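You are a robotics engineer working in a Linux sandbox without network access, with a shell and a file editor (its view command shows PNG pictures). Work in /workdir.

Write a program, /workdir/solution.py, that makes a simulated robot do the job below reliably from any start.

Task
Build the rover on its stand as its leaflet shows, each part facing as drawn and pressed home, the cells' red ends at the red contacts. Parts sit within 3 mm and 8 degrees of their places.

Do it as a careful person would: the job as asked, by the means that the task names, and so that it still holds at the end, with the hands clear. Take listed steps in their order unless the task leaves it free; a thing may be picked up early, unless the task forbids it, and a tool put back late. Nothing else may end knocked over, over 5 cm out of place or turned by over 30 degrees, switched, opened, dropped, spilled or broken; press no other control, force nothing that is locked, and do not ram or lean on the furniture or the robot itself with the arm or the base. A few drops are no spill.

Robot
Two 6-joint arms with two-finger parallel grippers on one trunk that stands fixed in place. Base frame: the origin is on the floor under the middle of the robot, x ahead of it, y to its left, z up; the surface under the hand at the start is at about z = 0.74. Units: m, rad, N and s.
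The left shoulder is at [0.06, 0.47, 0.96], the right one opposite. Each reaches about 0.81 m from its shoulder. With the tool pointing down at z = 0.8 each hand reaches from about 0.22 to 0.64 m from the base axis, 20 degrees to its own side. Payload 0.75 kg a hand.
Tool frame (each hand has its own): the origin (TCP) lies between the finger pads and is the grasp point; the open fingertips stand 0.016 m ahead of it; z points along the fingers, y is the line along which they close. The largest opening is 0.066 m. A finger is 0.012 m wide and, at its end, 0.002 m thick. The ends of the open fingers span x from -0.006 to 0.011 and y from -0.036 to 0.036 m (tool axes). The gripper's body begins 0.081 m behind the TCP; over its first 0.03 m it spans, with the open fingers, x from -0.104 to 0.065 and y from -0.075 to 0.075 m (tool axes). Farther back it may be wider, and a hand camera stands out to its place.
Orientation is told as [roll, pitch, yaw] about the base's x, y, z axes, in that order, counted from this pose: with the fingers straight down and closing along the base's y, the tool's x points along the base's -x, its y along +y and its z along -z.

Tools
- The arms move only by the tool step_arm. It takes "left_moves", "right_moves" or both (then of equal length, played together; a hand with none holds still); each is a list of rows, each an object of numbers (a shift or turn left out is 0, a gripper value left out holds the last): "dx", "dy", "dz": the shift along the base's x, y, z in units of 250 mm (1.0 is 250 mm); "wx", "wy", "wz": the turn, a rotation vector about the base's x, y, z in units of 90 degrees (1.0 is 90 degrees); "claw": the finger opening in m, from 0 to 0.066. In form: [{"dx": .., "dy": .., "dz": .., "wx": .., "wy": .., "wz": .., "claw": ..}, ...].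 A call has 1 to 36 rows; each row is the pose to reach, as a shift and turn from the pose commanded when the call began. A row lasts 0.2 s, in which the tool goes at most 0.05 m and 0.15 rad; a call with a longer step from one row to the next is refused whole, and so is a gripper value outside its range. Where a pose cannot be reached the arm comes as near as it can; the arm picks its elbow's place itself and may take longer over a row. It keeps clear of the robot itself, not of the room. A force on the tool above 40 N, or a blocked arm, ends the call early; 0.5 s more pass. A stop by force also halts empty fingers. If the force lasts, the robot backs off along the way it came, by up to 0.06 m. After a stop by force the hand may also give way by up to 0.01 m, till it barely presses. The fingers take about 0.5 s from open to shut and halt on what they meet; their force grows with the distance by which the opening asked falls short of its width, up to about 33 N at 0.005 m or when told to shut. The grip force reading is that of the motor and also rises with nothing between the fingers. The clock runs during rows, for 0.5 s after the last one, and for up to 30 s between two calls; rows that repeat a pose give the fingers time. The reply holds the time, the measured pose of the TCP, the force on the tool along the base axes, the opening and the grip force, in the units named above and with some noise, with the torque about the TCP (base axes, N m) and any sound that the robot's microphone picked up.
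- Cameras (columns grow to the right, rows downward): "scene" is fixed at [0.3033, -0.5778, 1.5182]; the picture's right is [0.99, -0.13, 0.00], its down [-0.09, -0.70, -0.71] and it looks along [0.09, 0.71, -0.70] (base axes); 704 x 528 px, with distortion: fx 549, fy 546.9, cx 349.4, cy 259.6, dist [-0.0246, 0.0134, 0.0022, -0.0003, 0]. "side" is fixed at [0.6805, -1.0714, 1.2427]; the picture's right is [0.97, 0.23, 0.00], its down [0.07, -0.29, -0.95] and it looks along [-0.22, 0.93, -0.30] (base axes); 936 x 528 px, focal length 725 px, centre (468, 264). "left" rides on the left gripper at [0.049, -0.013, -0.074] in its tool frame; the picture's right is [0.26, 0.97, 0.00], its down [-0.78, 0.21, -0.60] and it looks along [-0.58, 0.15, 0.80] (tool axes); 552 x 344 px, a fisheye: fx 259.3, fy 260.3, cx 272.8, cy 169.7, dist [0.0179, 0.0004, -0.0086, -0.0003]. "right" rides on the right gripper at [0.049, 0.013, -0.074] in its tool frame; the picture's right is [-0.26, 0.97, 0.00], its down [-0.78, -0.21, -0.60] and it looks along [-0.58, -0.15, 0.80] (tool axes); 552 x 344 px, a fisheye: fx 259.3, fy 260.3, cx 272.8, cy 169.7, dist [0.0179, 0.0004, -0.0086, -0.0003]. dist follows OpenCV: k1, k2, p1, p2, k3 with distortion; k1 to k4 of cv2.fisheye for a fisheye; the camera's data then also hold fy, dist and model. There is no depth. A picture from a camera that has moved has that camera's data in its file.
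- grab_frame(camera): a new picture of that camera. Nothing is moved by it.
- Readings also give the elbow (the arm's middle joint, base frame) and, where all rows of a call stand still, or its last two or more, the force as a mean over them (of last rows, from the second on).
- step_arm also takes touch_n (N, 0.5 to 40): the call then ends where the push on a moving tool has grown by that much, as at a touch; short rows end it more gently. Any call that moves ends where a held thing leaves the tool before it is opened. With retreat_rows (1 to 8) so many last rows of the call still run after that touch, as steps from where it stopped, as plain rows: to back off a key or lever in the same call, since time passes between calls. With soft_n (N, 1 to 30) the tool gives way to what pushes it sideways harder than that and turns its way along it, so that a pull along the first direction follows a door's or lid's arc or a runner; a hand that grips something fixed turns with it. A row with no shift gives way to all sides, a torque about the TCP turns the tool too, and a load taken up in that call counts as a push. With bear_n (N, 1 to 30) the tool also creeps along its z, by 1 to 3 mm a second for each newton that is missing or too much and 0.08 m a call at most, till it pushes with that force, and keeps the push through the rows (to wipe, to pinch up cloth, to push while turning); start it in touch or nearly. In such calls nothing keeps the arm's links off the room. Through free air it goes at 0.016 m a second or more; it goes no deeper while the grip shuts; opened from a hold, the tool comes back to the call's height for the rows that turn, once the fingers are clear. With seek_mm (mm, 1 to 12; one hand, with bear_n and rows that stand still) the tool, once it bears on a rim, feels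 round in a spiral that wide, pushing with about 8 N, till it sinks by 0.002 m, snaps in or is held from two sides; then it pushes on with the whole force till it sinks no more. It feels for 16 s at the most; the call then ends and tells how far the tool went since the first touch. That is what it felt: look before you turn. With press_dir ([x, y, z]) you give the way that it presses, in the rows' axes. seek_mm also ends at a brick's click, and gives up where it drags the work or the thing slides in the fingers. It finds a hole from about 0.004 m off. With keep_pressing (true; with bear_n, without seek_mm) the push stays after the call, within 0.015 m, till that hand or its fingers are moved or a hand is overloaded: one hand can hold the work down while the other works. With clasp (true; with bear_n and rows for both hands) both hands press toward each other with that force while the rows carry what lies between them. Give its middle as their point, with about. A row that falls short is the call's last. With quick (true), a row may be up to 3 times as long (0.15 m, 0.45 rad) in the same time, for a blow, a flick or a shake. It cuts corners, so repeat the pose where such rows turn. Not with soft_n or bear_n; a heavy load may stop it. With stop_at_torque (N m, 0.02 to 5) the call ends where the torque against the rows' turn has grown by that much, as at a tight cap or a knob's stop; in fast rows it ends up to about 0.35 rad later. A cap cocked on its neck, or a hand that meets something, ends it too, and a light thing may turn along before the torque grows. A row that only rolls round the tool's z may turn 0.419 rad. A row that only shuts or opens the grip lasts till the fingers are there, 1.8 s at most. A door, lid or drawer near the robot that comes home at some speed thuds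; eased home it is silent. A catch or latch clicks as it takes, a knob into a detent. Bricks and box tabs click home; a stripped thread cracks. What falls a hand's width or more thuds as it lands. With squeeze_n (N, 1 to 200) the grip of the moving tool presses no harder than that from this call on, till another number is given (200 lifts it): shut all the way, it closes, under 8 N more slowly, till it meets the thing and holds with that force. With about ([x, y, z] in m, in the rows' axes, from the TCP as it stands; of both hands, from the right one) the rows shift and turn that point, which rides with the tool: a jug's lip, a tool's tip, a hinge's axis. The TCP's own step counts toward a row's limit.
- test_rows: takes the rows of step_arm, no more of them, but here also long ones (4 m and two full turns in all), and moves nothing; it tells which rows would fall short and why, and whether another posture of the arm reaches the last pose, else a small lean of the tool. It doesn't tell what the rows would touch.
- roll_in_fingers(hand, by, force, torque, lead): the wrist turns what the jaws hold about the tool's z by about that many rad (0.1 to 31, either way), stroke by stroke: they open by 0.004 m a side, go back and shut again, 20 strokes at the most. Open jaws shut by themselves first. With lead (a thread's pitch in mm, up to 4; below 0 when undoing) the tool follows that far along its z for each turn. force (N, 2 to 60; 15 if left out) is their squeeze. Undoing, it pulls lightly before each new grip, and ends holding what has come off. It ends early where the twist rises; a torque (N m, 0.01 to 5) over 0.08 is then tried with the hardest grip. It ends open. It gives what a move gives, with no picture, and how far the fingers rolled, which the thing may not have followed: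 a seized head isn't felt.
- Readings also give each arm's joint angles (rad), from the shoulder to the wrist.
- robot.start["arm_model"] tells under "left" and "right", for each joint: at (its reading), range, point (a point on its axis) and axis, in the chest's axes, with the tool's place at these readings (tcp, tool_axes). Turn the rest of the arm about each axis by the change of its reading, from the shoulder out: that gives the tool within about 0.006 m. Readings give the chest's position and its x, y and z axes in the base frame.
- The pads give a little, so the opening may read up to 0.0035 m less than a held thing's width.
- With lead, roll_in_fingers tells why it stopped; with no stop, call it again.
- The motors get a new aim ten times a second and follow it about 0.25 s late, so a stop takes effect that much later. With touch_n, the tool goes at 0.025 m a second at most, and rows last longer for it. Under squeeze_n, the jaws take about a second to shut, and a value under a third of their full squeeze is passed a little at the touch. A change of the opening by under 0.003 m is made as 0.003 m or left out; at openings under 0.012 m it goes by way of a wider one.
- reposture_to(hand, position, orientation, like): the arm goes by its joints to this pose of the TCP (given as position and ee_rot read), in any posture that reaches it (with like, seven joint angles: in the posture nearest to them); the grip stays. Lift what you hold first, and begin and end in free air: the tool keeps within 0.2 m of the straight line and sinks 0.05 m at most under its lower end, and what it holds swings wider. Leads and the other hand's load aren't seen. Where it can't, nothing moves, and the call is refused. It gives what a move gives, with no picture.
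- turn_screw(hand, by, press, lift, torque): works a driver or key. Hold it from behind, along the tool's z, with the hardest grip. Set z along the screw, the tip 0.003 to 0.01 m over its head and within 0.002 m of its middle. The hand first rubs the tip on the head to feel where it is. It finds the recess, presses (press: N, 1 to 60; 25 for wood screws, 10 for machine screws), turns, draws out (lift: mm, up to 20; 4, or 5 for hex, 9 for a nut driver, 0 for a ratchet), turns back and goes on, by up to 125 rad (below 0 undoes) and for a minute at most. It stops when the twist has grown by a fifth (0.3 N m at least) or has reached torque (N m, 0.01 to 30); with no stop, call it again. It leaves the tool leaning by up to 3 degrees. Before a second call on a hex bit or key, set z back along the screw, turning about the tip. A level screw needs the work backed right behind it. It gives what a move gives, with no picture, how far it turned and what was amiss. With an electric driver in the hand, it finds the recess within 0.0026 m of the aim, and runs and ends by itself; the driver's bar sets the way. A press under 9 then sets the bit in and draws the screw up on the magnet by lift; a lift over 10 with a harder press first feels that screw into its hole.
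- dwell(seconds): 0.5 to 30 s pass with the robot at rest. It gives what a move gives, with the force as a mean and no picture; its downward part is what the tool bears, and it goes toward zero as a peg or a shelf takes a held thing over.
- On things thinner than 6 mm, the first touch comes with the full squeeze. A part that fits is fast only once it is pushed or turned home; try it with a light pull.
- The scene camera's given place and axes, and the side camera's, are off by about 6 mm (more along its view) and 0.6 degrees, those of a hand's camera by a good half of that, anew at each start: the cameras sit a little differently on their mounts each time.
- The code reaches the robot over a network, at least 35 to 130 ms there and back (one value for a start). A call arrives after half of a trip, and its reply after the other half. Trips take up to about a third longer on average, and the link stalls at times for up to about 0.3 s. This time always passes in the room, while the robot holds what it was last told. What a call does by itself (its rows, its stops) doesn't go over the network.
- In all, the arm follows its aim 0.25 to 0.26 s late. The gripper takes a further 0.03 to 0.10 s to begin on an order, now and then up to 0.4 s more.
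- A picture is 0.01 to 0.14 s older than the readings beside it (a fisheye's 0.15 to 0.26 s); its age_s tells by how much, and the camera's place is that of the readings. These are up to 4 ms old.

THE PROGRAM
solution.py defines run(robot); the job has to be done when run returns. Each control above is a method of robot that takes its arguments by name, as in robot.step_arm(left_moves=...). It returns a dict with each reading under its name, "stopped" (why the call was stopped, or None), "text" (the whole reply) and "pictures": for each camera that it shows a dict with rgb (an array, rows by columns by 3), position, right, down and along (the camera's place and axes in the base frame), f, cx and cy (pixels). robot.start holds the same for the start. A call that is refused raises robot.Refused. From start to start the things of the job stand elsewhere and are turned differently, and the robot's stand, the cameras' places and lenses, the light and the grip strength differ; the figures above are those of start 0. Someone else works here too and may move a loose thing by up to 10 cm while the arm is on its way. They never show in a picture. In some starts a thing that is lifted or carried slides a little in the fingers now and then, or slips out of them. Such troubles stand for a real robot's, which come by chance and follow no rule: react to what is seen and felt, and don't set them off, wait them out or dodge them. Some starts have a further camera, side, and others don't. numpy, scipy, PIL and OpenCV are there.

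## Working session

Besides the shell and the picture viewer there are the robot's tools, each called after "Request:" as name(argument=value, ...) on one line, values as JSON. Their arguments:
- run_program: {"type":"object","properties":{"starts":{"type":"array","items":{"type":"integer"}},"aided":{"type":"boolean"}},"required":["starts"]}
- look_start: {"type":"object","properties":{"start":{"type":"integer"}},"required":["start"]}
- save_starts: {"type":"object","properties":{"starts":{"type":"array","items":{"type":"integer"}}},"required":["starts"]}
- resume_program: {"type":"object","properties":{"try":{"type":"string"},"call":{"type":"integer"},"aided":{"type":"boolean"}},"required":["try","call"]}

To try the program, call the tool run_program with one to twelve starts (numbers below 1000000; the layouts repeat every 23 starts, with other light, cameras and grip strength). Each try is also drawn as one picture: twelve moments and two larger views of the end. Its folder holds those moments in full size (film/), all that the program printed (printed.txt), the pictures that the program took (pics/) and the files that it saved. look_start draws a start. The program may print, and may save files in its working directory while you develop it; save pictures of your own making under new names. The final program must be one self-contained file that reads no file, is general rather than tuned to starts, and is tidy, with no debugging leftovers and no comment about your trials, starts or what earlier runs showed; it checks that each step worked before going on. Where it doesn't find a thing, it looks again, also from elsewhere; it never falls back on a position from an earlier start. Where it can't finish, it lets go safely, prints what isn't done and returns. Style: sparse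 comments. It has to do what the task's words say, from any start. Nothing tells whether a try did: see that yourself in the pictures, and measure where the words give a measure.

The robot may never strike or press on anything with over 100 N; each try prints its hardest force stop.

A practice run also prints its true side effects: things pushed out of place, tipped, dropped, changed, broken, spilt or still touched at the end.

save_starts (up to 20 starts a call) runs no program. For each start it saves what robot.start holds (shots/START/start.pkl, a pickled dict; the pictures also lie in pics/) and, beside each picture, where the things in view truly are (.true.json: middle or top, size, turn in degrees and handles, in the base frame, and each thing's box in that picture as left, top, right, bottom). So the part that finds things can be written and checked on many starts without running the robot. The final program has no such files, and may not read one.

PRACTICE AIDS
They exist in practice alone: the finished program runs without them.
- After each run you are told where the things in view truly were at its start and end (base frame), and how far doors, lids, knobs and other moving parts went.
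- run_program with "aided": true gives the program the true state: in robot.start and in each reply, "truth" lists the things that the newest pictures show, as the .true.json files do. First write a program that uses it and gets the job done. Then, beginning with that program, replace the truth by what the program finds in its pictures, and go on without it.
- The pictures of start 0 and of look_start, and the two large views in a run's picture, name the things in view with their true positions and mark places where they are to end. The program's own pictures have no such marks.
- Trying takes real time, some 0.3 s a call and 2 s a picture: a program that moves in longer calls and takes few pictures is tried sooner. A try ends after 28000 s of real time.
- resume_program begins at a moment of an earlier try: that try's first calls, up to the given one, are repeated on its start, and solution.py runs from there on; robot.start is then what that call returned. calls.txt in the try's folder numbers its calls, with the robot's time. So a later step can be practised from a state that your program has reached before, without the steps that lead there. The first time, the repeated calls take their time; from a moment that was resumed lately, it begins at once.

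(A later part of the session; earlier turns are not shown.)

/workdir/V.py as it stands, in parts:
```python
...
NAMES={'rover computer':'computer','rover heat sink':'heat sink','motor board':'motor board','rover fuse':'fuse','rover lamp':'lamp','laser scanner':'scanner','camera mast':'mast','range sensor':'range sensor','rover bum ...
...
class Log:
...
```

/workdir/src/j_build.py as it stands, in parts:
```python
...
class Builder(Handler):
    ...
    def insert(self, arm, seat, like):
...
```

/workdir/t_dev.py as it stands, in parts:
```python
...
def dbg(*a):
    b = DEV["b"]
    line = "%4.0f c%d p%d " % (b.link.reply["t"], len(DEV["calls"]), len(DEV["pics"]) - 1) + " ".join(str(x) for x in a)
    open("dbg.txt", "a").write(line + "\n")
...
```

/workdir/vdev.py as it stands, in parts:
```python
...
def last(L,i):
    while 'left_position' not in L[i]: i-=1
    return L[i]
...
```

```bash
cd /workdir && ls runs/014_start4; grep -v "  feel\|  press\|identify\|  eased" runs/014_start4/dbg.txt | cut -c1-170 | head -230
```

```text
calls.txt
dbg.txt
film
film.png
log.pkl
m
pics
printed.txt
sight.txt
solution.py
steps.txt
 135 c63 p28 examine cell [1.4 0.9 0.7] [np.float64(0.7434175104199231)] (np.float64(1.065036140710651), np.float64(0.06850406386707948))
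 135 c63 p28 pick cell right total 1.8 value 0.4 sweeps 0 (0, 0) 18.0 [ 0.3  0.3 -0.9] [-0.9 -0.9 12.4]
 155 c76 p29 closed cell [2.3 0.5] gap 16.8 of 18.0 31.7
 157 c78 p30 grip cell 1.45 gap 16.7 [-2.1 -0.2  2.3 -0.2  0.7 -0.4]
 157 c78 p30 next cell right [('insert', 0.5)]
 161 c80 p31 grip cell 1.50 gap 16.7 [ 0.6  0.2 -1.1  0.3  2.7  0.3]
 162 c82 p32 grip cell 1.43 gap 16.7 [-0.2 -0.   0.4 -0.1 -1.1  0.1]
 162 c82 p32 peck cell 0 [0. 0. 0.]
 175 c95 p32   ~ None heard: snap
 182 c101 p33 slid -0.3
 182 c101 p33 after cell True 1.45 [-0.5  0.7  0.1  4.1  0.6 -0.5]
 189 c105 p35 examine cell [1.4 0.9] [np.float64(0.8729533496530342)] (np.float64(1.3776940406292397), np.float64(0.020476845187968412))
 189 c105 p35 !! the cell can't be reached
 198 c109 p37 examine cell [1.5 1.3 1. ] [np.float64(0.9668084877356535)] (np.float64(0.44978292744948006), np.float64(0.03181013394529512))
 198 c109 p37 !! the cell can't be reached
 206 c113 p39 examine cell [1.4 1.3 0.5] [np.float64(0.5398228427324361)] (np.float64(2.695737668510674), np.float64(0.010609370460860504))
 206 c113 p39 !! the cell can't be reached
 214 c117 p41 examine cell [1.5 1.3 0.6] [np.float64(0.608931867635468)] (np.float64(1.4338546814007531), np.float64(0.004905918535230183))
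 214 c117 p41 !! the cell can't be reached
 222 c121 p43 examine cell [1.5 1.1 1. ] [np.float64(0.9523148580556422)] (np.float64(3.5107528344122882), np.float64(0.02014251249027814))
 222 c121 p43 !! the cell can't be reached
 230 c125 p45 examine cell [1.4 1.4 0.9] [np.float64(0.9387016050457995)] (np.float64(1.2484047892513985), np.float64(0.04093738451192008))
 230 c125 p45 !! the cell can't be reached
 239 c129 p47 examine cell [1.4 1.4 0.9] [np.float64(0.865384172241635)] (np.float64(3.792070098005409), np.float64(0.06155359842142509))
 239 c129 p47 pick cell left total 5.6 value 1.1 sweeps 0 (0, 12) 18.0 [ 1. -0.  0.] [-3.6  0.   9. ]
 261 c141 p48 closed cell [0.9 0. ] gap 17.0 of 18.0 32.0
 263 c143 p49 grip cell 1.36 gap 17.0 [-2.3  0.9  1.   0.1 -0.2  0.7]
 263 c143 p49 next cell left [('insert', 1.1)]
 267 c145 p50 grip cell 1.05 gap 17.0 [ 0.6 -0.  -0.9 -0.1  1.1 -0.3]
 269 c147 p51 grip cell 0.97 gap 17.0 [-1.3  0.3  1.7  0.2 -1.4  0.2]
 269 c147 p51 peck cell 0 [0. 0. 0.]
 284 c162 p51   ~ None heard: snap
 289 c166 p52 slid -0.4
 289 c166 p52 after cell True 1.03 [-0.9  0.8  1.3  1.9  0.3  1.4]
 300 c171 p54 examine fuse [1.8 1.8 1.8] [np.float64(1.4910863867466497)] (np.float64(1.4144496454584221), np.float64(0.08769862469550561))
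 300 c171 p54 pick fuse right total 17.8 value 16.3 sweeps 2 (0, 0) 19.0 [ 1. -0.  0.] [-3.6  0.  13.5]
 319 c182 p55 closed fuse [-0.1 -0.6] gap 17.9 of 19.0 32.0
 321 c184 p56 grip fuse 1.81 gap 17.9 [-0.1 -0.4 -0.1  0.4  3.1  1.7]
 321 c184 p56 next fuse right [('insert', inf), ('hand_over', 17.9), ('set_down', 16.3)]
 329 c187 p57 grip fuse 1.84 gap 17.9 [ 0.1  0.1 -0.1  0.3 -0.1  0.3]
 344 c197 p59 examine fuse [2. 2. 2.] [np.float64(1.2841796202145088)] (np.float64(3.049542568617714), np.float64(0.09933796769959448))
 344 c197 p59 pick fuse left total 11.0 value 7.8 sweeps 1 (0, 0) 20.0 [-1.  0.  0.] [ 3.6 -0.  10. ]
 362 c207 p60 closed fuse [ 0.4 -1.3] gap 18.4 of 20.0 32.3
 364 c209 p61 grip fuse 1.43 gap 18.4 [ 0.   0.4 -0.5 -0.3  1.9  1.2]
 364 c209 p61 next fuse left [('insert', inf), ('hand_over', 8.5)]
 371 c212 p62 grip fuse 1.27 gap 18.4 [-0.5  0.   0.8 -1.  -1.  -0.9]
 386 c222 p63 closed fuse [-2.7 -0.4] gap 17.9 of 19.0 31.8
 394 c227 p64 grip fuse 1.82 gap 17.9 [-1.3 -0.1  3.2  0.1 -3.1  0.4]
 394 c227 p64 next fuse right [('insert', 0.3)]
 400 c230 p65 grip fuse 1.69 gap 17.9 [-0.4 -0.2  1.2  0.2  1.1  0.3]
 402 c232 p66 grip fuse 1.47 gap 17.9 [ 0.   0.   0.1  0.3 -1.2  0. ]
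 402 c232 p66 peck fuse 0 [0. 0. 0.]
 423 c254 p67 slid 1.0
 423 c254 p67 grip fuse 0.72 gap 17.9 [-2.  -0.2 -1.2 -0.3  3.2  0.4]
 423 c254 p67 unsnapped fuse [-1.4 -0.1 -2.6 -0.3  3.4 -0.1]
 427 c257 p68 after fuse False -0.10 [-2.6 -0.9 -4.   0.1  2.5 -0.8]
 434 c260 p69 touch right [ 64.6 -28.8  78.4] [-0.1  0.  -1. ] cost 0.0
 444 c270 p70 slid -0.4
 444 c270 p70 pressed home fuse False
 450 c274 p72 examine fuse [1.1 1.  1. ] [np.float64(0.6456657669446951)] (np.float64(9.26071519600223), np.float64(0.5848111827106854))
 450 c274 p72 unheard fuse 11.367169683359307 28.460944990582252
 456 c278 p74 examine fuse [1.1 1.  0.8] [np.float64(0.8465610303325857)] (np.float64(1.0602236610970617), np.float64(0.058675556130959115))
 456 c278 p74 pick fuse right total 0.7 value 0.1 sweeps 0 (0, 0) 19.0 [ 0.3  0.  -1. ] [ 0.  0. 17.]
 472 c288 p75 closed fuse [-0.   0.1] gap 17.9 of 19.0 32.2
 474 c290 p76 grip fuse 0.93 gap 17.9 [ 0.2  0.  -0.3  0.4  0.3 -0.7]
 474 c290 p76 next fuse right [('insert', 0.1)]
 483 c293 p77 grip fuse 0.95 gap 17.9 [ 0.3 -0.  -0.1  0.2  0.1 -0.4]
 485 c295 p78 grip fuse 0.83 gap 17.9 [ 0.2  0.  -0.4 -0.  -0.   0.2]
 485 c295 p78 peck fuse 0 [0. 0. 0.]
 500 c306 p78   ~ None heard: snap
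 506 c311 p79 slid -0.2
 506 c311 p79 after fuse True 0.88 [ 0.9 -0.6 -0.5  0.7 -2.5  0.8]
 513 c315 p81 examine lamp [0.9 0.6 0.6] [np.float64(0.6385714879229341)] (np.float64(1.02851921621974), np.float64(0.007159150394503912))
 513 c315 p81 pick lamp right total 0.3 value 0.1 sweeps 0 (0, 0) 14.0 [-0.  0. -1.] [ 0.   0.  15.2]
 526 c325 p82 closed lamp [-0.2  1. ] gap 12.4 of 14.0 31.8
 527 c327 p83 grip lamp 0.82 gap 12.4 [-0.1 -0.2  0.   0.9  1.  -0. ]
 527 c327 p83 next lamp right [('insert', 0.1)]
 537 c330 p84 grip lamp 0.72 gap 12.4 [ 0.3 -0.  -0.6 -0.2 -0.3 -0. ]
 539 c332 p85 grip lamp 0.66 gap 12.4 [ 0.   0.1  0.2  0.1  0.4 -0. ]
 539 c332 p85 peck lamp 0 [0. 0. 0.]
 556 c349 p86 slid 0.4
 556 c349 p86 grip lamp 0.59 gap 12.4 [ 0.   0.  -0.  -0.3  0.2  0. ]
 556 c349 p86 unsnapped lamp [ 0.3 -0.3 -1.1  0.2  0.1  0.4]
 556 c350 p86   ~ None heard: snap
 560 c352 p87 after lamp False 0.76 [-0.1 -0.7 -1.8 -0.4  0.7  0.9]
 563 c354 p88 touch right [-57.6 -30.8  81.4] [-0.1  0.  -1. ] cost 0.0
 582 c373 p89 slid 0.2
 582 c373 p89 pressed home lamp False
 589 c377 p91 examine lamp [0.7 0.5 0.5] [np.float64(0.5012043526517606)] (np.float64(1.2605292727711461), np.float64(0.024722060745597255))
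 589 c377 p91 unheard lamp 0.37985521885847184 0.9100696039850869
 625 c399 p102 examine lamp [1.  0.7 0.7] [np.float64(0.7270115264615328)] (np.float64(0.3316569691502625), np.float64(0.018130130671674106))
 625 c399 p102 pick lamp right total 0.3 value 0.1 sweeps 0 (0, 0) 14.0 [-0.  0. -1.] [ 0.   0.  15.2]
 642 c410 p103 closed lamp [0.2 0.2] gap 12.6 of 14.0 31.6
 644 c412 p104 grip lamp 0.88 gap 12.6 [-0.  -0.1 -0.1  1.3  0.5 -0.1]
 644 c412 p104 next lamp right [('insert', 0.1)]
 649 c414 p105 grip lamp 0.77 gap 12.6 [-0.1 -0.1  0.1  0.1  0.2 -0. ]
 650 c416 p106 grip lamp 0.71 gap 12.6 [-0.1 -0.   0.4 -0.6  0.7  0. ]
 650 c416 p106 peck lamp 0 [0. 0. 0.]
 661 c427 p106   ~ None heard: snap
 667 c432 p107 slid -0.0
 667 c432 p107 after lamp True 0.82 [ 0.2  0.2 -0.8  0.4 -0.4 -0. ]
 676 c436 p109 examine computer [1.5 1.  1. ] [np.float64(1.0111954760254762)] (np.float64(3.892724535689666), np.float64(0.12133641741906435))
 676 c436 p109 !! the computer can't be reached
 682 c440 p111 examine computer [2.  0.9 0.9] [np.float64(0.9332995117275013)] (np.float64(1.666072499625121), np.float64(0.041904269721560826))
 682 c440 p111 !! the computer can't be reached
 688 c444 p113 examine computer [1.8 1.  0.9] [np.float64(0.9880885289972167)] (np.float64(1.3062438087489099), np.float64(0.04233367163905974))
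 688 c444 p113 !! the computer can't be reached
 695 c448 p115 examine computer [1.7 1.  1. ] [np.float64(0.9671271858748016)] (np.float64(2.3117504214910243), np.float64(0.12476843502201493))
 695 c448 p115 !! the computer can't be reached
 701 c452 p117 examine computer [1.8 1.  0.9] [np.float64(1.0213450312321608)] (np.float64(0.9291165602482099), np.float64(0.04316108286916968))
 701 c452 p117 !! the computer can't be reached
 707 c456 p119 examine computer [1.8 1.  1. ] [np.float64(1.035284061276671)] (np.float64(2.01703172764865), np.float64(0.12217328687884016))
 707 c456 p119 !! the computer can't be reached
 714 c460 p121 examine computer [1.8 1.  1. ] [np.float64(0.9942307164162645)] (np.float64(0.7760310475464789), np.float64(0.04724678518491919))
 714 c460 p121 !! the computer can't be reached
 720 c464 p123 examine computer [1.6 1.  0.9] [np.float64(0.9558113129061562)] (np.float64(3.0906869095698455), np.float64(0.1506689105154501))
 720 c464 p123 !! the computer can't be reached
 726 c468 p125 examine computer [1.8 1.  1. ] [np.float64(1.0382914530367655)] (np.float64(1.3301796769505092), np.float64(0.05417000934859048))
 726 c468 p125 !! the computer can't be reached
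 726 c468 p125 GAVE UP computer
 735 c472 p127 examine heat sink [2.  1.3 1.2] [np.float64(1.2922526658076117)] (np.float64(1.3378524998006995), np.float64(0.09450897153789824))
 735 c472 p127 pick heat sink left total 0.8 value 0.4 sweeps 0 (0, 0) 20.0 [-0.5  0.  -0.9] [ 0. -0. 13.]
 755 c484 p128 closed heat sink [ 1.2 -0.4] gap 18.9 of 20.0 31.9
 757 c486 p129 grip heat sink 1.23 gap 18.9 [ 0.1  0.1 -0.5 -0.6 -0.8 -0.4]
 757 c486 p129 next heat sink left [('insert', 0.6)]
 770 c490 p130 grip heat sink 1.25 gap 18.9 [ 0.  -0.  -0.1  0.   0.1  0. ]
 771 c492 p131 grip heat sink 1.26 gap 18.9 [-0.1  0.   0.1 -0.   0.  -0. ]
 771 c492 p131 peck heat sink 0 [0. 0. 0.]
 777 c498 p132 slid -0.1
 777 c498 p132 grip heat sink 1.26 gap 18.9 [ 0.  -0.  -0.  -0.1  0.   0. ]
 777 c498 p132 unsnapped heat sink [-2.2  1.3 -7.7  0.2  0.5 -0.1]
 779 c499 p132 !! the heat sink doesn't go in
 779 c500 p133 grip heat sink 1.11 gap 18.9 [ 0.  -0.  -0.  -0.1 -0.  -0.1]
 779 c500 p133 next heat sink left [('insert', 0.6)]
 781 c502 p134 grip heat sink 1.14 gap 18.9 [ 0.   0.  -0.   0.1 -0.1  0.1]
 782 c504 p135 grip heat sink 1.20 gap 18.9 [-0.   0.  -0.   0.   0.1  0.1]
 782 c504 p135 peck heat sink 0 [0. 0. 0.]
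 787 c509 p136 slid -0.3
 787 c509 p136 grip heat sink 1.35 gap 18.9 [-0.   0.   0.1 -0.1  0.  -0.1]
 787 c509 p136 unsnapped heat sink [-1.6  2.6 -9.7  0.7  0.5 -0. ]
 789 c510 p136 !! the heat sink doesn't go in
 789 c511 p137 grip heat sink 1.20 gap 18.9 [ 0.  -0.  -0.   0.  -0.1 -0. ]
 789 c511 p137 next heat sink left [('insert', 0.6)]
 791 c513 p138 grip heat sink 1.23 gap 18.9 [-0.   0.   0.1  0.  -0.2  0.1]
 792 c515 p139 grip heat sink 1.14 gap 18.9 [ 0.1 -0.  -0.1 -0.1  0.2 -0.1]
 792 c515 p139 peck heat sink 0 [0. 0. 0.]
 797 c520 p140 slid -0.1
 797 c520 p140 grip heat sink 1.31 gap 18.9 [-0.  0.  0.  0.  0.  0.]
 797 c520 p140 unsnapped heat sink [-2.1  3.3 -8.8  0.8  0.6  0.1]
 799 c521 p140 !! the heat sink doesn't go in
 799 c522 p141 grip heat sink 1.03 gap 18.9 [ 0.  -0.  -0.  -0.   0.  -0.1]
 799 c522 p141 next heat sink left [('insert', 0.6)]
 801 c524 p142 grip heat sink 1.25 gap 18.9 [-0.   0.   0.   0.1 -0.1  0.1]
 802 c526 p143 grip heat sink 1.16 gap 18.9 [ 0.   0.  -0.  -0.   0.1  0.1]
 802 c526 p143 peck heat sink 0 [0. 0. 0.]
 810 c534 p144 slid 0.1
 810 c534 p144 grip heat sink 1.37 gap 18.9 [-0.   0.   0.1 -0.   0.  -0.1]
 810 c534 p144 unsnapped heat sink [-0.8  2.4 -8.   0.6  0.4  0. ]
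 812 c535 p144 !! the heat sink doesn't go in
 812 c536 p145 grip heat sink 1.07 gap 18.9 [ 0.  -0.   0.  -0.  -0.1 -0.1]
 812 c536 p145 next heat sink left [('insert', 0.6)]
 814 c538 p146 grip heat sink 1.26 gap 18.9 [-0.  -0.   0.   0.1  0.   0.1]
 816 c540 p147 grip heat sink 1.25 gap 18.9 [ 0.   0.  -0.   0.   0.1  0. ]
 816 c540 p147 peck heat sink 0 [0. 0. 0.]
 821 c546 p148 slid 0.0
 821 c546 p148 grip heat sink 1.23 gap 18.9 [-0.  -0.   0.  -0.1 -0.  -0. ]
 821 c546 p148 unsnapped heat sink [-2.6  0.8 -6.8  0.3  0.5 -0.2]
 823 c547 p148 !! the heat sink doesn't go in
 823 c548 p149 grip heat sink 1.13 gap 18.9 [-0.  -0.   0.  -0.   0.  -0.1]
 823 c548 p149 next heat sink left [('insert', 0.6)]
 825 c550 p150 grip heat sink 1.07 gap 18.9 [ 0.1 -0.  -0.1 -0.1  0.1  0. ]
 827 c552 p151 grip heat sink 1.08 gap 18.9 [ 0.   0.  -0.1  0.  -0.1  0. ]
 827 c552 p151 peck heat sink 0 [0. 0. 0.]
 831 c557 p152 slid -0.3
 831 c557 p152 grip heat sink 1.28 gap 18.9 [-0.   0.   0.1  0.  -0.  -0. ]
 831 c557 p152 unsnapped heat sink [-1.6  1.9 -5.8  0.5  0.3 -0. ]
 834 c558 p152 !! the heat sink doesn't go in
 834 c559 p153 grip heat sink 1.23 gap 18.9 [-0.   0.   0.1  0.1 -0.   0. ]
 834 c559 p153 next heat sink left [('insert', 0.6)]
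 835 c561 p154 grip heat sink 1.24 gap 18.9 [-0.   0.   0.1 -0.1 -0.1 -0. ]
 837 c563 p155 grip heat sink 1.17 gap 18.9 [ 0.1 -0.  -0.1  0.   0.1  0.1]
 837 c563 p155 peck heat sink 0 [0. 0. 0.]
 840 c567 p156 slid -0.0
 840 c567 p156 grip heat sink 1.22 gap 18.9 [-0.  0.  0. -0. -0. -0.]
 840 c567 p156 unsnapped heat sink [-2.5  2.8 -5.2  0.5  0.5 -0.1]
 843 c568 p156 !! the heat sink doesn't go in
 843 c569 p157 grip heat sink 0.93 gap 18.9 [ 0.1 -0.  -0.1 -0.1  0.  -0.1]
 843 c569 p157 next heat sink left [('insert', 0.6)]
 844 c571 p158 grip heat sink 1.25 gap 18.9 [-0.1  0.   0.1  0.1  0.   0.1]
 846 c573 p159 grip heat sink 1.25 gap 18.9 [-0.   0.   0.1 -0.   0.   0. ]
 846 c573 p159 peck heat sink 0 [0. 0. 0.]
 850 c578 p160 slid 0.1
 850 c578 p160 grip heat sink 1.38 gap 18.9 [-0.  0. -0.  0.  0.  0.]
 850 c578 p160 unsnapped heat sink [-0.4  1.4 -3.4  0.3  0.2  0.2]
 853 c579 p160 !! the heat sink doesn't go in
 854 c580 p160 GAVE UP heat sink
 867 c585 p162 examine motor board [1.2 1.1 0.4] [np.float64(0.4070942915603161)] (np.float64(1.6121187685365093), np.float64(0.0515860636107833))
 867 c585 p162 pick motor board right total 11.9 value 10.9 sweeps 1 (0, 0) 40.0 [-1.   0.  -0.3] [0.  0.  8.3]
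 881 c597 p163 closed motor board [-3.3  0.3] gap 38.9 of 40.0 31.7
 883 c599 p164 grip motor board 1.74 gap 38.9 [ 0.  -0.  -0.2 -0.1  0.7 -0.4]
 883 c599 p164 next motor board right [('insert', inf), ('hand_over', 11.6)]
 896 c603 p165 grip motor board 1.49 gap 38.8 [-1.  -0.   3.2  0.2 -6.1  0.3]
 915 c617 p166 closed motor board [-0.5  0. ] gap 8.2 of 8.6 31.6
 925 c623 p167 grip motor board 0.92 gap 8.2 [-0.5  0.1  0.8  1.  -0.5  0.1]
 925 c623 p167 next motor board left [('insert', 0.7)]
 934 c626 p168 grip motor board 1.08 gap 8.2 [ 0.1  0.   0.1 -0.4  0.3 -0.4]
 935 c628 p169 grip motor board 1.01 gap 8.2 [-0.2 -0.   0.1 -0.2 -0.6  0.1]
 935 c628 p169 peck motor board 0 [0. 0. 0.]
 949 c642 p170 slid -0.2
 949 c642 p170 grip motor board 0.94 gap 8.2 [ 0.   0.  -0.  -0.9 -0.1 -0.5]
 949 c642 p170 unsnapped motor board [-1.   0.6 -4.6  0.7  1.7  0.3]
 951 c643 p170 !! the motor board doesn't go in
 951 c644 p171 grip motor board 0.94 gap 8.2 [ 0.3  0.  -0.3  0.6  1.1  0.3]
 951 c644 p171 next motor board left [('insert', 0.7)]
 953 c646 p172 grip motor board 1.06 gap 8.2 [-0.2  0.   0.3  0.5 -0.3  0.2]
 955 c648 p173 grip motor board 0.95 gap 8.2 [ 0.   0.  -0.1  0.1  0.1  0.1]
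 955 c648 p173 peck motor board 0 [0. 0. 0.]
 963 c657 p174 slid -0.3
 963 c657 p174 grip motor board 0.96 gap 8.2 [-0.1 -0.   0.3 -0.9 -0.6 -0.3]
 963 c657 p174 unsnapped motor board [-2.8  1.4 -9.7  1.4  1.4 -0.1]
 966 c658 p174 !! the motor board doesn't go in
 966 c659 p175 grip motor board 1.02 gap 8.2 [ 0.1  0.  -0.2  0.4  0.3  0.1]
 966 c659 p175 next motor board left [('insert', 0.6)]
 967 c661 p176 grip motor board 1.05 gap 8.2 [-0.  -0.  -0.1  0.3 -0.3  0.1]
 969 c663 p177 grip motor board 0.99 gap 8.2 [ 0.1 -0.  -0.1  0.1  0.2  0. ]
 969 c663 p177 peck motor board 0 [0. 0. 0.]
 983 c677 p178 slid -0.0
 983 c677 p178 grip motor board 0.95 gap 8.2 [-0.1 -0.   0.2 -0.6 -0.4 -0.4]
 983 c677 p178 unsnapped motor board [-1.2  1.1 -8.4  1.2  1.2  0.1]
 985 c678 p178 !! the motor board doesn't go in
```

```bash
cd /workdir && cat > tmp/s.sh <<'E'
#!/bin/bash
# condensed log: s.sh RUN [regex]
sed -E 's/np\.float64\(([0-9.]{1,4})[0-9e-]*\)/\1/g; s/ +/ /g' runs/$1/dbg.txt | grep -E "${2:-pick|!!|peck|unsnap|after|GAVE|~|pressed home|unheard|no hold|next .*(hand_over|set_down)}" | cut -c1-${3:-120}
E
chmod +x tmp/s.sh; tmp/s.sh 014_start6 "!!|unsnap|after|GAVE|~ [^N]|thud|pressed home|unheard|no hold|peck .* [1-9] "; echo; tmp/s.sh 014_start13 "!!|unsnap|after|GAVE|~ [^N]|thud|pressed home|unheard|no hold|peck .* [1-9] "
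```

```text
 106 c48 p19 !! the cell can't be reached
 114 c52 p21 !! the cell can't be reached
 123 c56 p23 !! the cell can't be reached
 132 c60 p25 !! the cell can't be reached
 140 c64 p27 !! the cell can't be reached
 193 c103 p34 after cell True 1.55 [-0.2 -0.3 0.9 -2.6 0.5 -0.2]
 236 c138 p41 after cell True 1.43 [-0.6 1.1 -0.3 -0.1 0. 0.2]
 256 c152 p44 !! the fingers can't get round the fuse
 313 c186 p52 !! the fuse isn't where it was seen
 398 c244 p65 after fuse True 0.95 [ 0.3 0.5 -0.6 -0.2 0. -0.5]
 440 c280 p72 after lamp True 0.74 [-0.2 -0.1 -1.2 0. 0.9 -0. ]
 491 c321 p79 unsnapped lamp [-0.2 0.7 1.7 -0.1 -0.3 0.5]
 494 c324 p80 after lamp False 0.83 [-0.1 -0. 1.9 -0.7 0.5 0.5]
 511 c338 p82 pressed home lamp True
 605 c399 p94 after computer True 1.99 [-0.4 0.7 0.3 0.2 -0.1 0.1]
 648 c432 p101 after heat sink True 1.17 [ 0.2 0.1 0.7 -0.7 0.1 -0.2]
 734 c496 p113 after motor board True 1.41 [-0.4 0. -0.1 0.1 0.3 -0.5]
 811 c556 p121 after scanner True 1.09 [ 2.9 -1.8 -2. -2.5 -3.6 -0.1]
 897 c618 p130 after bumper True 1.54 [ 0.1 0. -0.8 0.5 -0. -0.3]
1006 c690 p141 after range sensor True 0.61 [-0.1 0.8 0.1 1. 0.1 0.7]
1082 c736 p151 no hold
1101 c757 p153 unsnapped mast [-8.7 -1.1 5.4 0.5 0.4 1.2]
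1104 c758 p153 !! the mast doesn't go in
1105 c761 p155 no hold
1123 c780 p157 unsnapped mast [ 1.8 0.7 3.8 -0.2 -6.1 0.5]
1125 c781 p157 !! the mast doesn't go in
1127 c784 p159 no hold
1147 c806 p161 unsnapped mast [-0.2 1.9 5.7 0.5 0.2 -0.3]
1147 c807 p161 ~ None heard: thud
1151 c809 p162 after mast False -0.33 [-1.4 3. 5. 1.2 3.4 -1.6]
1154 c810 p162 !! the left hand finds no way to press
1154 c810 p162 !! the left hand finds no way to press
1154 c810 p162 !! the left hand finds no way to press
1154 c810 p162 GAVE UP mast
1224 c864 p169 after wheel True 1.60 [ 0.8 -5.1 1.6 -3.4 1.5 2.2]
1302 c924 p176 unsnapped wheel [-1.6 -6. 1.7 -6. 0.5 -1.3]
1306 c927 p177 after wheel False 1.50 [-0.9 -6.9 1.7 -4. 2.2 -1.5]
1309 c928 p177 !! the left hand finds no way to press
1309 c928 p177 !! the left hand finds no way to press
1309 c928 p177 !! the left hand finds no way to press
1309 c928 p177 !! the left hand finds no way to press
1309 c928 p177 !! the left hand finds no way to press
1309 c928 p177 !! the left hand finds no way to press
1309 c928 p177 !! the left hand finds no way to press
1309 c928 p177 GAVE UP wheel
1370 c971 p184 peck wheel 1 [0. 0. 0.]
1393 c991 p185 peck wheel 2 [0. 0. 0.]
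1417 c1014 p186 after wheel True 1.07 [ 0.9 0.3 -0.1 0.3 -0.5 0.3]
1437 c1022 p189 !! the wheel isn't where it was seen
1467 c1036 p195 !! the wheel isn't where it was seen
1494 c1049 p201 !! the wheel isn't where it was seen
1521 c1062 p207 !! the wheel isn't where it was seen
1548 c1075 p213 !! the wheel isn't where it was seen
1575 c1088 p219 !! the wheel isn't where it was seen
1605 c1102 p225 !! the wheel isn't where it was seen
1632 c1115 p231 !! the wheel isn't where it was seen
1660 c1128 p237 !! the wheel isn't where it was seen
1672 c1134 p240 GAVE UP wheel

 130 c77 p24 after cell True 1.38 [ 0. -0.3 0.4 -2.2 -0.5 0.2]
 180 c116 p31 after cell True 1.28 [-0.8 1.2 1.8 3.9 0.1 1.4]
 310 c198 p46 unsnapped fuse [-1.1 2.3 -0.7 1.5 -1.1 -0.2]
 314 c201 p47 after fuse False -0.06 [-1.3 2.1 -1.2 1.3 -1.1 -0.2]
 341 c222 p49 pressed home fuse False
 347 c226 p51 unheard fuse 10.3166070962153 27.06218466194075
 356 c230 p53 !! the fuse can't be reached
 409 c268 p60 peck fuse 1 [0. 0.5 0. ]
 430 c285 p61 after fuse True 0.63 [-0.3 -0.5 0.3 -0. 0.5 -0.3]
 490 c331 p68 after lamp True 0.87 [ 1. 0.5 -0.4 0.3 -0.7 -0. ]
 532 c363 p75 after lamp True 0.72 [-0.6 -0.5 -1.3 -0.8 1.3 -0.1]
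 588 c405 p82 unsnapped computer [-0.2 1.4 1.8 0.6 -0.9 -0. ]
 592 c408 p83 after computer False 2.12 [-0.1 0.7 0.7 0.2 0.2 0.4]
 612 c422 p85 pressed home computer True
 655 c455 p92 after heat sink True 0.05 [ 0.1 0.2 0.2 -0.3 -0.1 -0.3]
 744 c519 p102 after motor board True 0.87 [ 0.9 -0.2 0.1 -0. 1.1 -1.2]
 783 c540 p107 no hold
 808 c564 p109 after scanner True 0.30 [ 0.5 -0.2 -0. -0. -0.1 -0.4]
 899 c625 p120 peck bumper 1 [-0.2 -0.2 -0. ]
 924 c648 p121 after bumper True 1.20 [-0.7 1.1 2.1 2.6 0.2 0.9]
1027 c722 p132 after range sensor True 0.65 [ 1.1 -0.1 -0.8 -0.3 0.1 -0.6]
1081 c749 p136 !! the mast isn't between the fingers
1098 c757 p139 !! the mast can't be reached
1109 c762 p141 !! the mast can't be reached
1121 c767 p143 !! the mast can't be reached
1129 c772 p145 !! the mast can't be reached
1140 c777 p147 !! the mast can't be reached
1152 c782 p149 !! the mast can't be reached
1160 c787 p151 !! the mast can't be reached
1171 c792 p153 !! the mast can't be reached
1171 c792 p153 GAVE UP mast
1252 c846 p163 peck wheel 1 [0. 0. 0.]
1295 c884 p164 after wheel True 1.53 [-1.2 -4.3 0.8 -2.8 0.3 0.4]
1361 c934 p171 after wheel True 0.24 [ 1.2 0.2 0.6 -1.2 -0.2 0.9]
1375 c941 p174 !! the wheel isn't where it was seen
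1407 c955 p180 !! the wheel isn't where it was seen
1432 c967 p186 !! the wheel isn't where it was seen
1456 c979 p192 !! the wheel isn't where it was seen
1482 c991 p198 !! the wheel isn't where it was seen
1507 c1003 p204 !! the wheel isn't where it was seen
1532 c1015 p210 !! the wheel isn't where it was seen
1556 c1027 p216 !! the wheel isn't where it was seen
1581 c1039 p222 !! the wheel isn't where it was seen
1592 c1045 p225 GAVE UP wheel
1606 c1051 p228 !! the wheel isn't where it was seen
1631 c1063 p234 !! the wheel isn't where it was seen
1655 c1075 p240 !! the wheel isn't where it was seen
1680 c1087 p246 !! the wheel isn't where it was seen
1705 c1099 p252 !! the wheel isn't where it was seen
1729 c1111 p258 !! the wheel isn't where it was seen
1754 c1123 p264 !! the wheel isn't where it was seen
1779 c1135 p270 !! the wheel isn't where it was seen
1803 c1147 p276 !! the wheel isn't where it was seen
1813 c1153 p279 GAVE UP wheel
```

```bash
cd /workdir && tmp/s.sh 014_start20 "!!|unsnap|after|GAVE|~ [^N]|thud|pressed home|unheard|no hold|peck .* [1-9] " | awk '{k=$4" "$5" "$6; if(k!=p1&&k!=p2)print; p2=p1;p1=k}' | head -90; cat runs/014_start9/printed.txt | tail
```

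```text
 201 c107 p29 after cell True 1.33 [ 0.4 1.2 1.9 3.3 -1.3 0.2]
 448 c264 p56 after fuse True 0.84 [ 0.8 -0.6 -0.7 0.6 -2. 0.3]
 505 c304 p63 after lamp True 0.73 [ 0.3 -0.5 -0.6 -0.7 -0.7 0. ]
 602 c365 p75 !! the arm was stopped on its way
 648 c405 p91 GAVE UP computer
 700 c438 p98 peck heat sink 1 [-0.2 -0.2 -0. ]
 777 c491 p102 !! the heat sink doesn't find its socket
 882 c568 p110 !! the heat sink doesn't find its socket
 985 c643 p118 !! the heat sink doesn't find its socket
1100 c721 p126 !! the heat sink doesn't find its socket
1218 c801 p134 !! the heat sink doesn't find its socket
1316 c871 p142 !! the heat sink doesn't find its socket
1423 c949 p150 !! the heat sink doesn't find its socket
1539 c1027 p158 !! the heat sink doesn't find its socket
1540 c1028 p158 GAVE UP heat sink
1553 c1035 p161 !! the motor board isn't where it was seen
1770 c1182 p188 GAVE UP motor board
1789 c1189 p191 !! the scanner isn't where it was seen
1865 c1236 p202 peck scanner 1 [0.2 0.2 0. ]
1894 c1260 p203 after scanner True 1.15 [ 0.8 0.6 -0.3 -0.5 0.2 2. ]
1951 c1290 p209 no hold
1953 c1291 p209 !! the arm was stopped
2103 c1376 p230 GAVE UP bumper
2119 c1383 p233 !! the range sensor can't be reached
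2171 c1415 p249 GAVE UP range sensor
2262 c1459 p256 !! the arm was stopped on its way
2300 c1491 p261 unsnapped mast [ 0.5 13.9 -0.7 2.8 0.1 -0.6]
2306 c1495 p261 !! the mast doesn't go in
2346 c1526 p265 !! the arm was stopped
2482 c1623 p280 GAVE UP mast
2594 c1703 p290 unsnapped wheel [ 0.9 -4.3 -0.1 -4.3 0.6 -0.7]
2599 c1706 p291 after wheel False 1.20 [-1.8 -9. 0.1 7.7 1.5 -7.7]
2602 c1707 p291 !! the left hand finds no way to press
2602 c1707 p291 GAVE UP wheel
2636 c1729 p296 ~ stopped in row 17 (right hand): the force on the tool passed its limit at 44 N (the readings are from 
2643 c1730 p296 !! the arm was stopped on its way
2748 c1805 p308 after wheel True 1.47 [-0. -4.4 0.9 -3.4 0.1 -1.5]
2842 c1869 p318 !! the wheel isn't where it was seen
3147 c2000 p378 GAVE UP wheel
Not finished: the chassis isn't in sight
t 5 cpu 1 pics 1 calls 3 seated 0
```

```bash
cd /workdir && cat tmp/c4.py; cat > tmp/tr.py <<'E'
# truth timeline: tr.py RUN name
import sys; sys.path.insert(0,'/workdir')
from V import *
L=Log(sys.argv[1]); last={}
for i,e in enumerate(L.pics):
    for t in e['truth'] or []:
        n=NAMES.get(t['name'],t['name'])
        if len(sys.argv)>2 and not re.search(sys.argv[2],n): continue
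        c=np.array(t.get('centre',t.get('top')))*1000-L.c
        key=(n,tuple(np.round(c/1.5)))
        if key not in last:
            last[key]=1; print('p%d'%i,n,c,np.array(t.get('size',[]))*1000,t.get('turn',t.get('yaw')),{k:v for k,v in t.items() if k not in('name','centre','size','box','turn')})
E
OMP_NUM_THREADS=1 python tmp/tr.py 014_start6 'wheel|mast|chassis' | cut -c1-200 | head -70
```

```text
exec(open('/workdir/V.py').read())
for run in sys.argv[1:]:
    L=Log(run); last={}
    for i,e in enumerate(L.pics):
        for t in e['truth'] or []:
            X=np.array(t['centre'])*1000-L.c
            if abs(X[0])<125 and abs(X[1])<60 and X[2]>55 and not any(n==NAMES.get(t['name']) and h for n,_,h,_,_ in e['parts']):
                key=(t['name'],X[0]>0 if 'cell' in t['name'] else X[1]>0 if 'lamp' in t['name'] else 0)
                v=tuple(X.round())+(t['yaw'],t['tilt'])
                if key not in last or np.abs(np.array(v[:3])-last[key][:3]).max()>0.5: print(run,'p%d'%i,t['name'],X,t['yaw'],t['tilt'],t['foot_top_z'])
                last[key]=v
p0 wheel [ 93. 310.  31.] [54. 54. 20.] 0.0 {'yaw': 0.0, 'tilt': 90, 'foot_top_z': [0.744, 0.798]}
p0 wheel [ 93. 264.  31.] [54. 54. 20.] 0.0 {'yaw': 0.0, 'tilt': 90, 'foot_top_z': [0.744, 0.798]}
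p0 wheel [ 93. 218.  31.] [54. 54. 20.] 0.0 {'yaw': 0.0, 'tilt': 90, 'foot_top_z': [0.744, 0.798]}
p0 wheel [ 93. 172.  31.] [54. 54. 20.] 0.0 {'yaw': 0.0, 'tilt': 90, 'foot_top_z': [0.744, 0.798]}
p0 mast [  24. -399.    9.] [ 34.  27. 102.] -33.0 {'yaw': -33.0, 'tilt': 82, 'foot_top_z': [0.728, 0.77]}
p145 mast [  24. -399.   39.] [ 34.  27. 102.] -33.0 {'yaw': -33.0, 'tilt': 82, 'foot_top_z': [0.758, 0.799]}
p146 mast [ 198. -220.   43.] [ 34.  27. 102.] -137.0 {'yaw': -137.0, 'tilt': 85, 'foot_top_z': [0.764, 0.802]}
p147 mast [ 198. -218.    9.] [ 34.  27. 102.] -138.0 {'yaw': -138.0, 'tilt': 82, 'foot_top_z': [0.728, 0.77]}
p150 mast [ 199. -218.   37.] [ 34.  27. 102.] -139.0 {'yaw': -139.0, 'tilt': 81, 'foot_top_z': [0.756, 0.798]}
p151 mast [-58.  -1. 148.] [ 34.  27. 102.] -89.0 {'yaw': -89.0, 'tilt': 2, 'foot_top_z': [0.836, 0.939]}
p152 mast [-58.   0. 131.] [ 34.  27. 102.] -89.0 {'yaw': -89.0, 'tilt': 6, 'foot_top_z': [0.819, 0.924]}
p153 mast [-64.  -1. 118.] [ 34.  27. 102.] -87.0 {'yaw': -87.0, 'tilt': 9, 'foot_top_z': [0.805, 0.91]}
p154 mast [-62.   0. 147.] [ 34.  27. 102.] -87.0 {'yaw': -87.0, 'tilt': 9, 'foot_top_z': [0.835, 0.94]}
p155 mast [-55.   1. 149.] [ 34.  27. 102.] -89.0 {'yaw': -89.0, 'tilt': 9, 'foot_top_z': [0.836, 0.942]}
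p156 mast [-55.  -1. 132.] [ 34.  27. 102.] -88.0 {'yaw': -88.0, 'tilt': 9, 'foot_top_z': [0.819, 0.925]}
p157 mast [-58.   1. 118.] [ 34.  27. 102.] -90.0 {'yaw': -90.0, 'tilt': 12, 'foot_top_z': [0.804, 0.911]}
p158 mast [-58.   2. 147.] [ 34.  27. 102.] -90.0 {'yaw': -90.0, 'tilt': 12, 'foot_top_z': [0.834, 0.941]}
p159 mast [-55.   1. 151.] [ 34.  27. 102.] -90.0 {'yaw': -90.0, 'tilt': 6, 'foot_top_z': [0.838, 0.943]}
p160 mast [-56.   1. 133.] [ 34.  27. 102.] -90.0 {'yaw': -90.0, 'tilt': 4, 'foot_top_z': [0.821, 0.926]}
p161 mast [-55.   2. 119.] [ 34.  27. 102.] -90.0 {'yaw': -90.0, 'tilt': 4, 'foot_top_z': [0.806, 0.911]}
p162 mast [-195.   18.    8.] [ 34.  27. 102.] 67.0 {'yaw': 67.0, 'tilt': 80, 'foot_top_z': [0.724, 0.772]}
p166 wheel [ 90. 172.  60.] [54. 54. 20.] 0.0 {'yaw': 0.0, 'tilt': 90, 'foot_top_z': [0.772, 0.829]}
p167 wheel [ 60. -89.  40.] [54. 54. 20.] 2.0 {'yaw': 2.0, 'tilt': 92, 'foot_top_z': [0.741, 0.818]}
p168 wheel [ 62. -73.  38.] [54. 54. 20.] -1.0 {'yaw': -1.0, 'tilt': 88, 'foot_top_z': [0.74, 0.817]}
p169 wheel [ 61. -56.  40.] [54. 54. 20.] 0.0 {'yaw': 0.0, 'tilt': 90, 'foot_top_z': [0.742, 0.818]}
p173 wheel [ 93. 221.  61.] [54. 54. 20.] 1.0 {'yaw': 1.0, 'tilt': 90, 'foot_top_z': [0.774, 0.828]}
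p174 wheel [-44. -88.  38.] [54. 54. 20.] -1.0 {'yaw': -1.0, 'tilt': 88, 'foot_top_z': [0.745, 0.812]}
p175 wheel [-43. -72.  40.] [54. 54. 20.] 2.0 {'yaw': 2.0, 'tilt': 92, 'foot_top_z': [0.746, 0.813]}
p176 wheel [-45. -58.  41.] [54. 54. 20.] 0.0 {'yaw': 0.0, 'tilt': 87, 'foot_top_z': [0.747, 0.814]}
p176 wheel [ 59. -56.  40.] [54. 54. 20.] 0.0 {'yaw': 0.0, 'tilt': 90, 'foot_top_z': [0.742, 0.819]}
p181 wheel [-43. -58.  67.] [54. 54. 20.] -1.0 {'yaw': -1.0, 'tilt': 90, 'foot_top_z': [0.775, 0.84]}
p181 wheel [ 59. -56.  47.] [54. 54. 20.] -3.0 {'yaw': -3.0, 'tilt': 88, 'foot_top_z': [0.749, 0.825]}
p182 wheel [59. 98. 41.] [54. 54. 20.] -180.0 {'yaw': -180.0, 'tilt': 90, 'foot_top_z': [0.743, 0.819]}
p182 wheel [ 64. -56.  41.] [54. 54. 20.] 0.0 {'yaw': 0.0, 'tilt': 90, 'foot_top_z': [0.743, 0.819]}
p183 wheel [56. 78. 40.] [54. 54. 20.] -179.0 {'yaw': -179.0, 'tilt': 90, 'foot_top_z': [0.742, 0.818]}
p184 wheel [57. 79. 39.] [54. 54. 20.] -180.0 {'yaw': -180.0, 'tilt': 90, 'foot_top_z': [0.741, 0.817]}
p185 wheel [57. 79. 40.] [54. 54. 20.] 180.0 {'yaw': 180.0, 'tilt': 90, 'foot_top_z': [0.742, 0.817]}
p185 wheel [ 60. -56.  40.] [54. 54. 20.] 0.0 {'yaw': 0.0, 'tilt': 90, 'foot_top_z': [0.742, 0.818]}
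p186 wheel [59. 58. 40.] [54. 54. 20.] -180.0 {'yaw': -180.0, 'tilt': 90, 'foot_top_z': [0.742, 0.818]}
```

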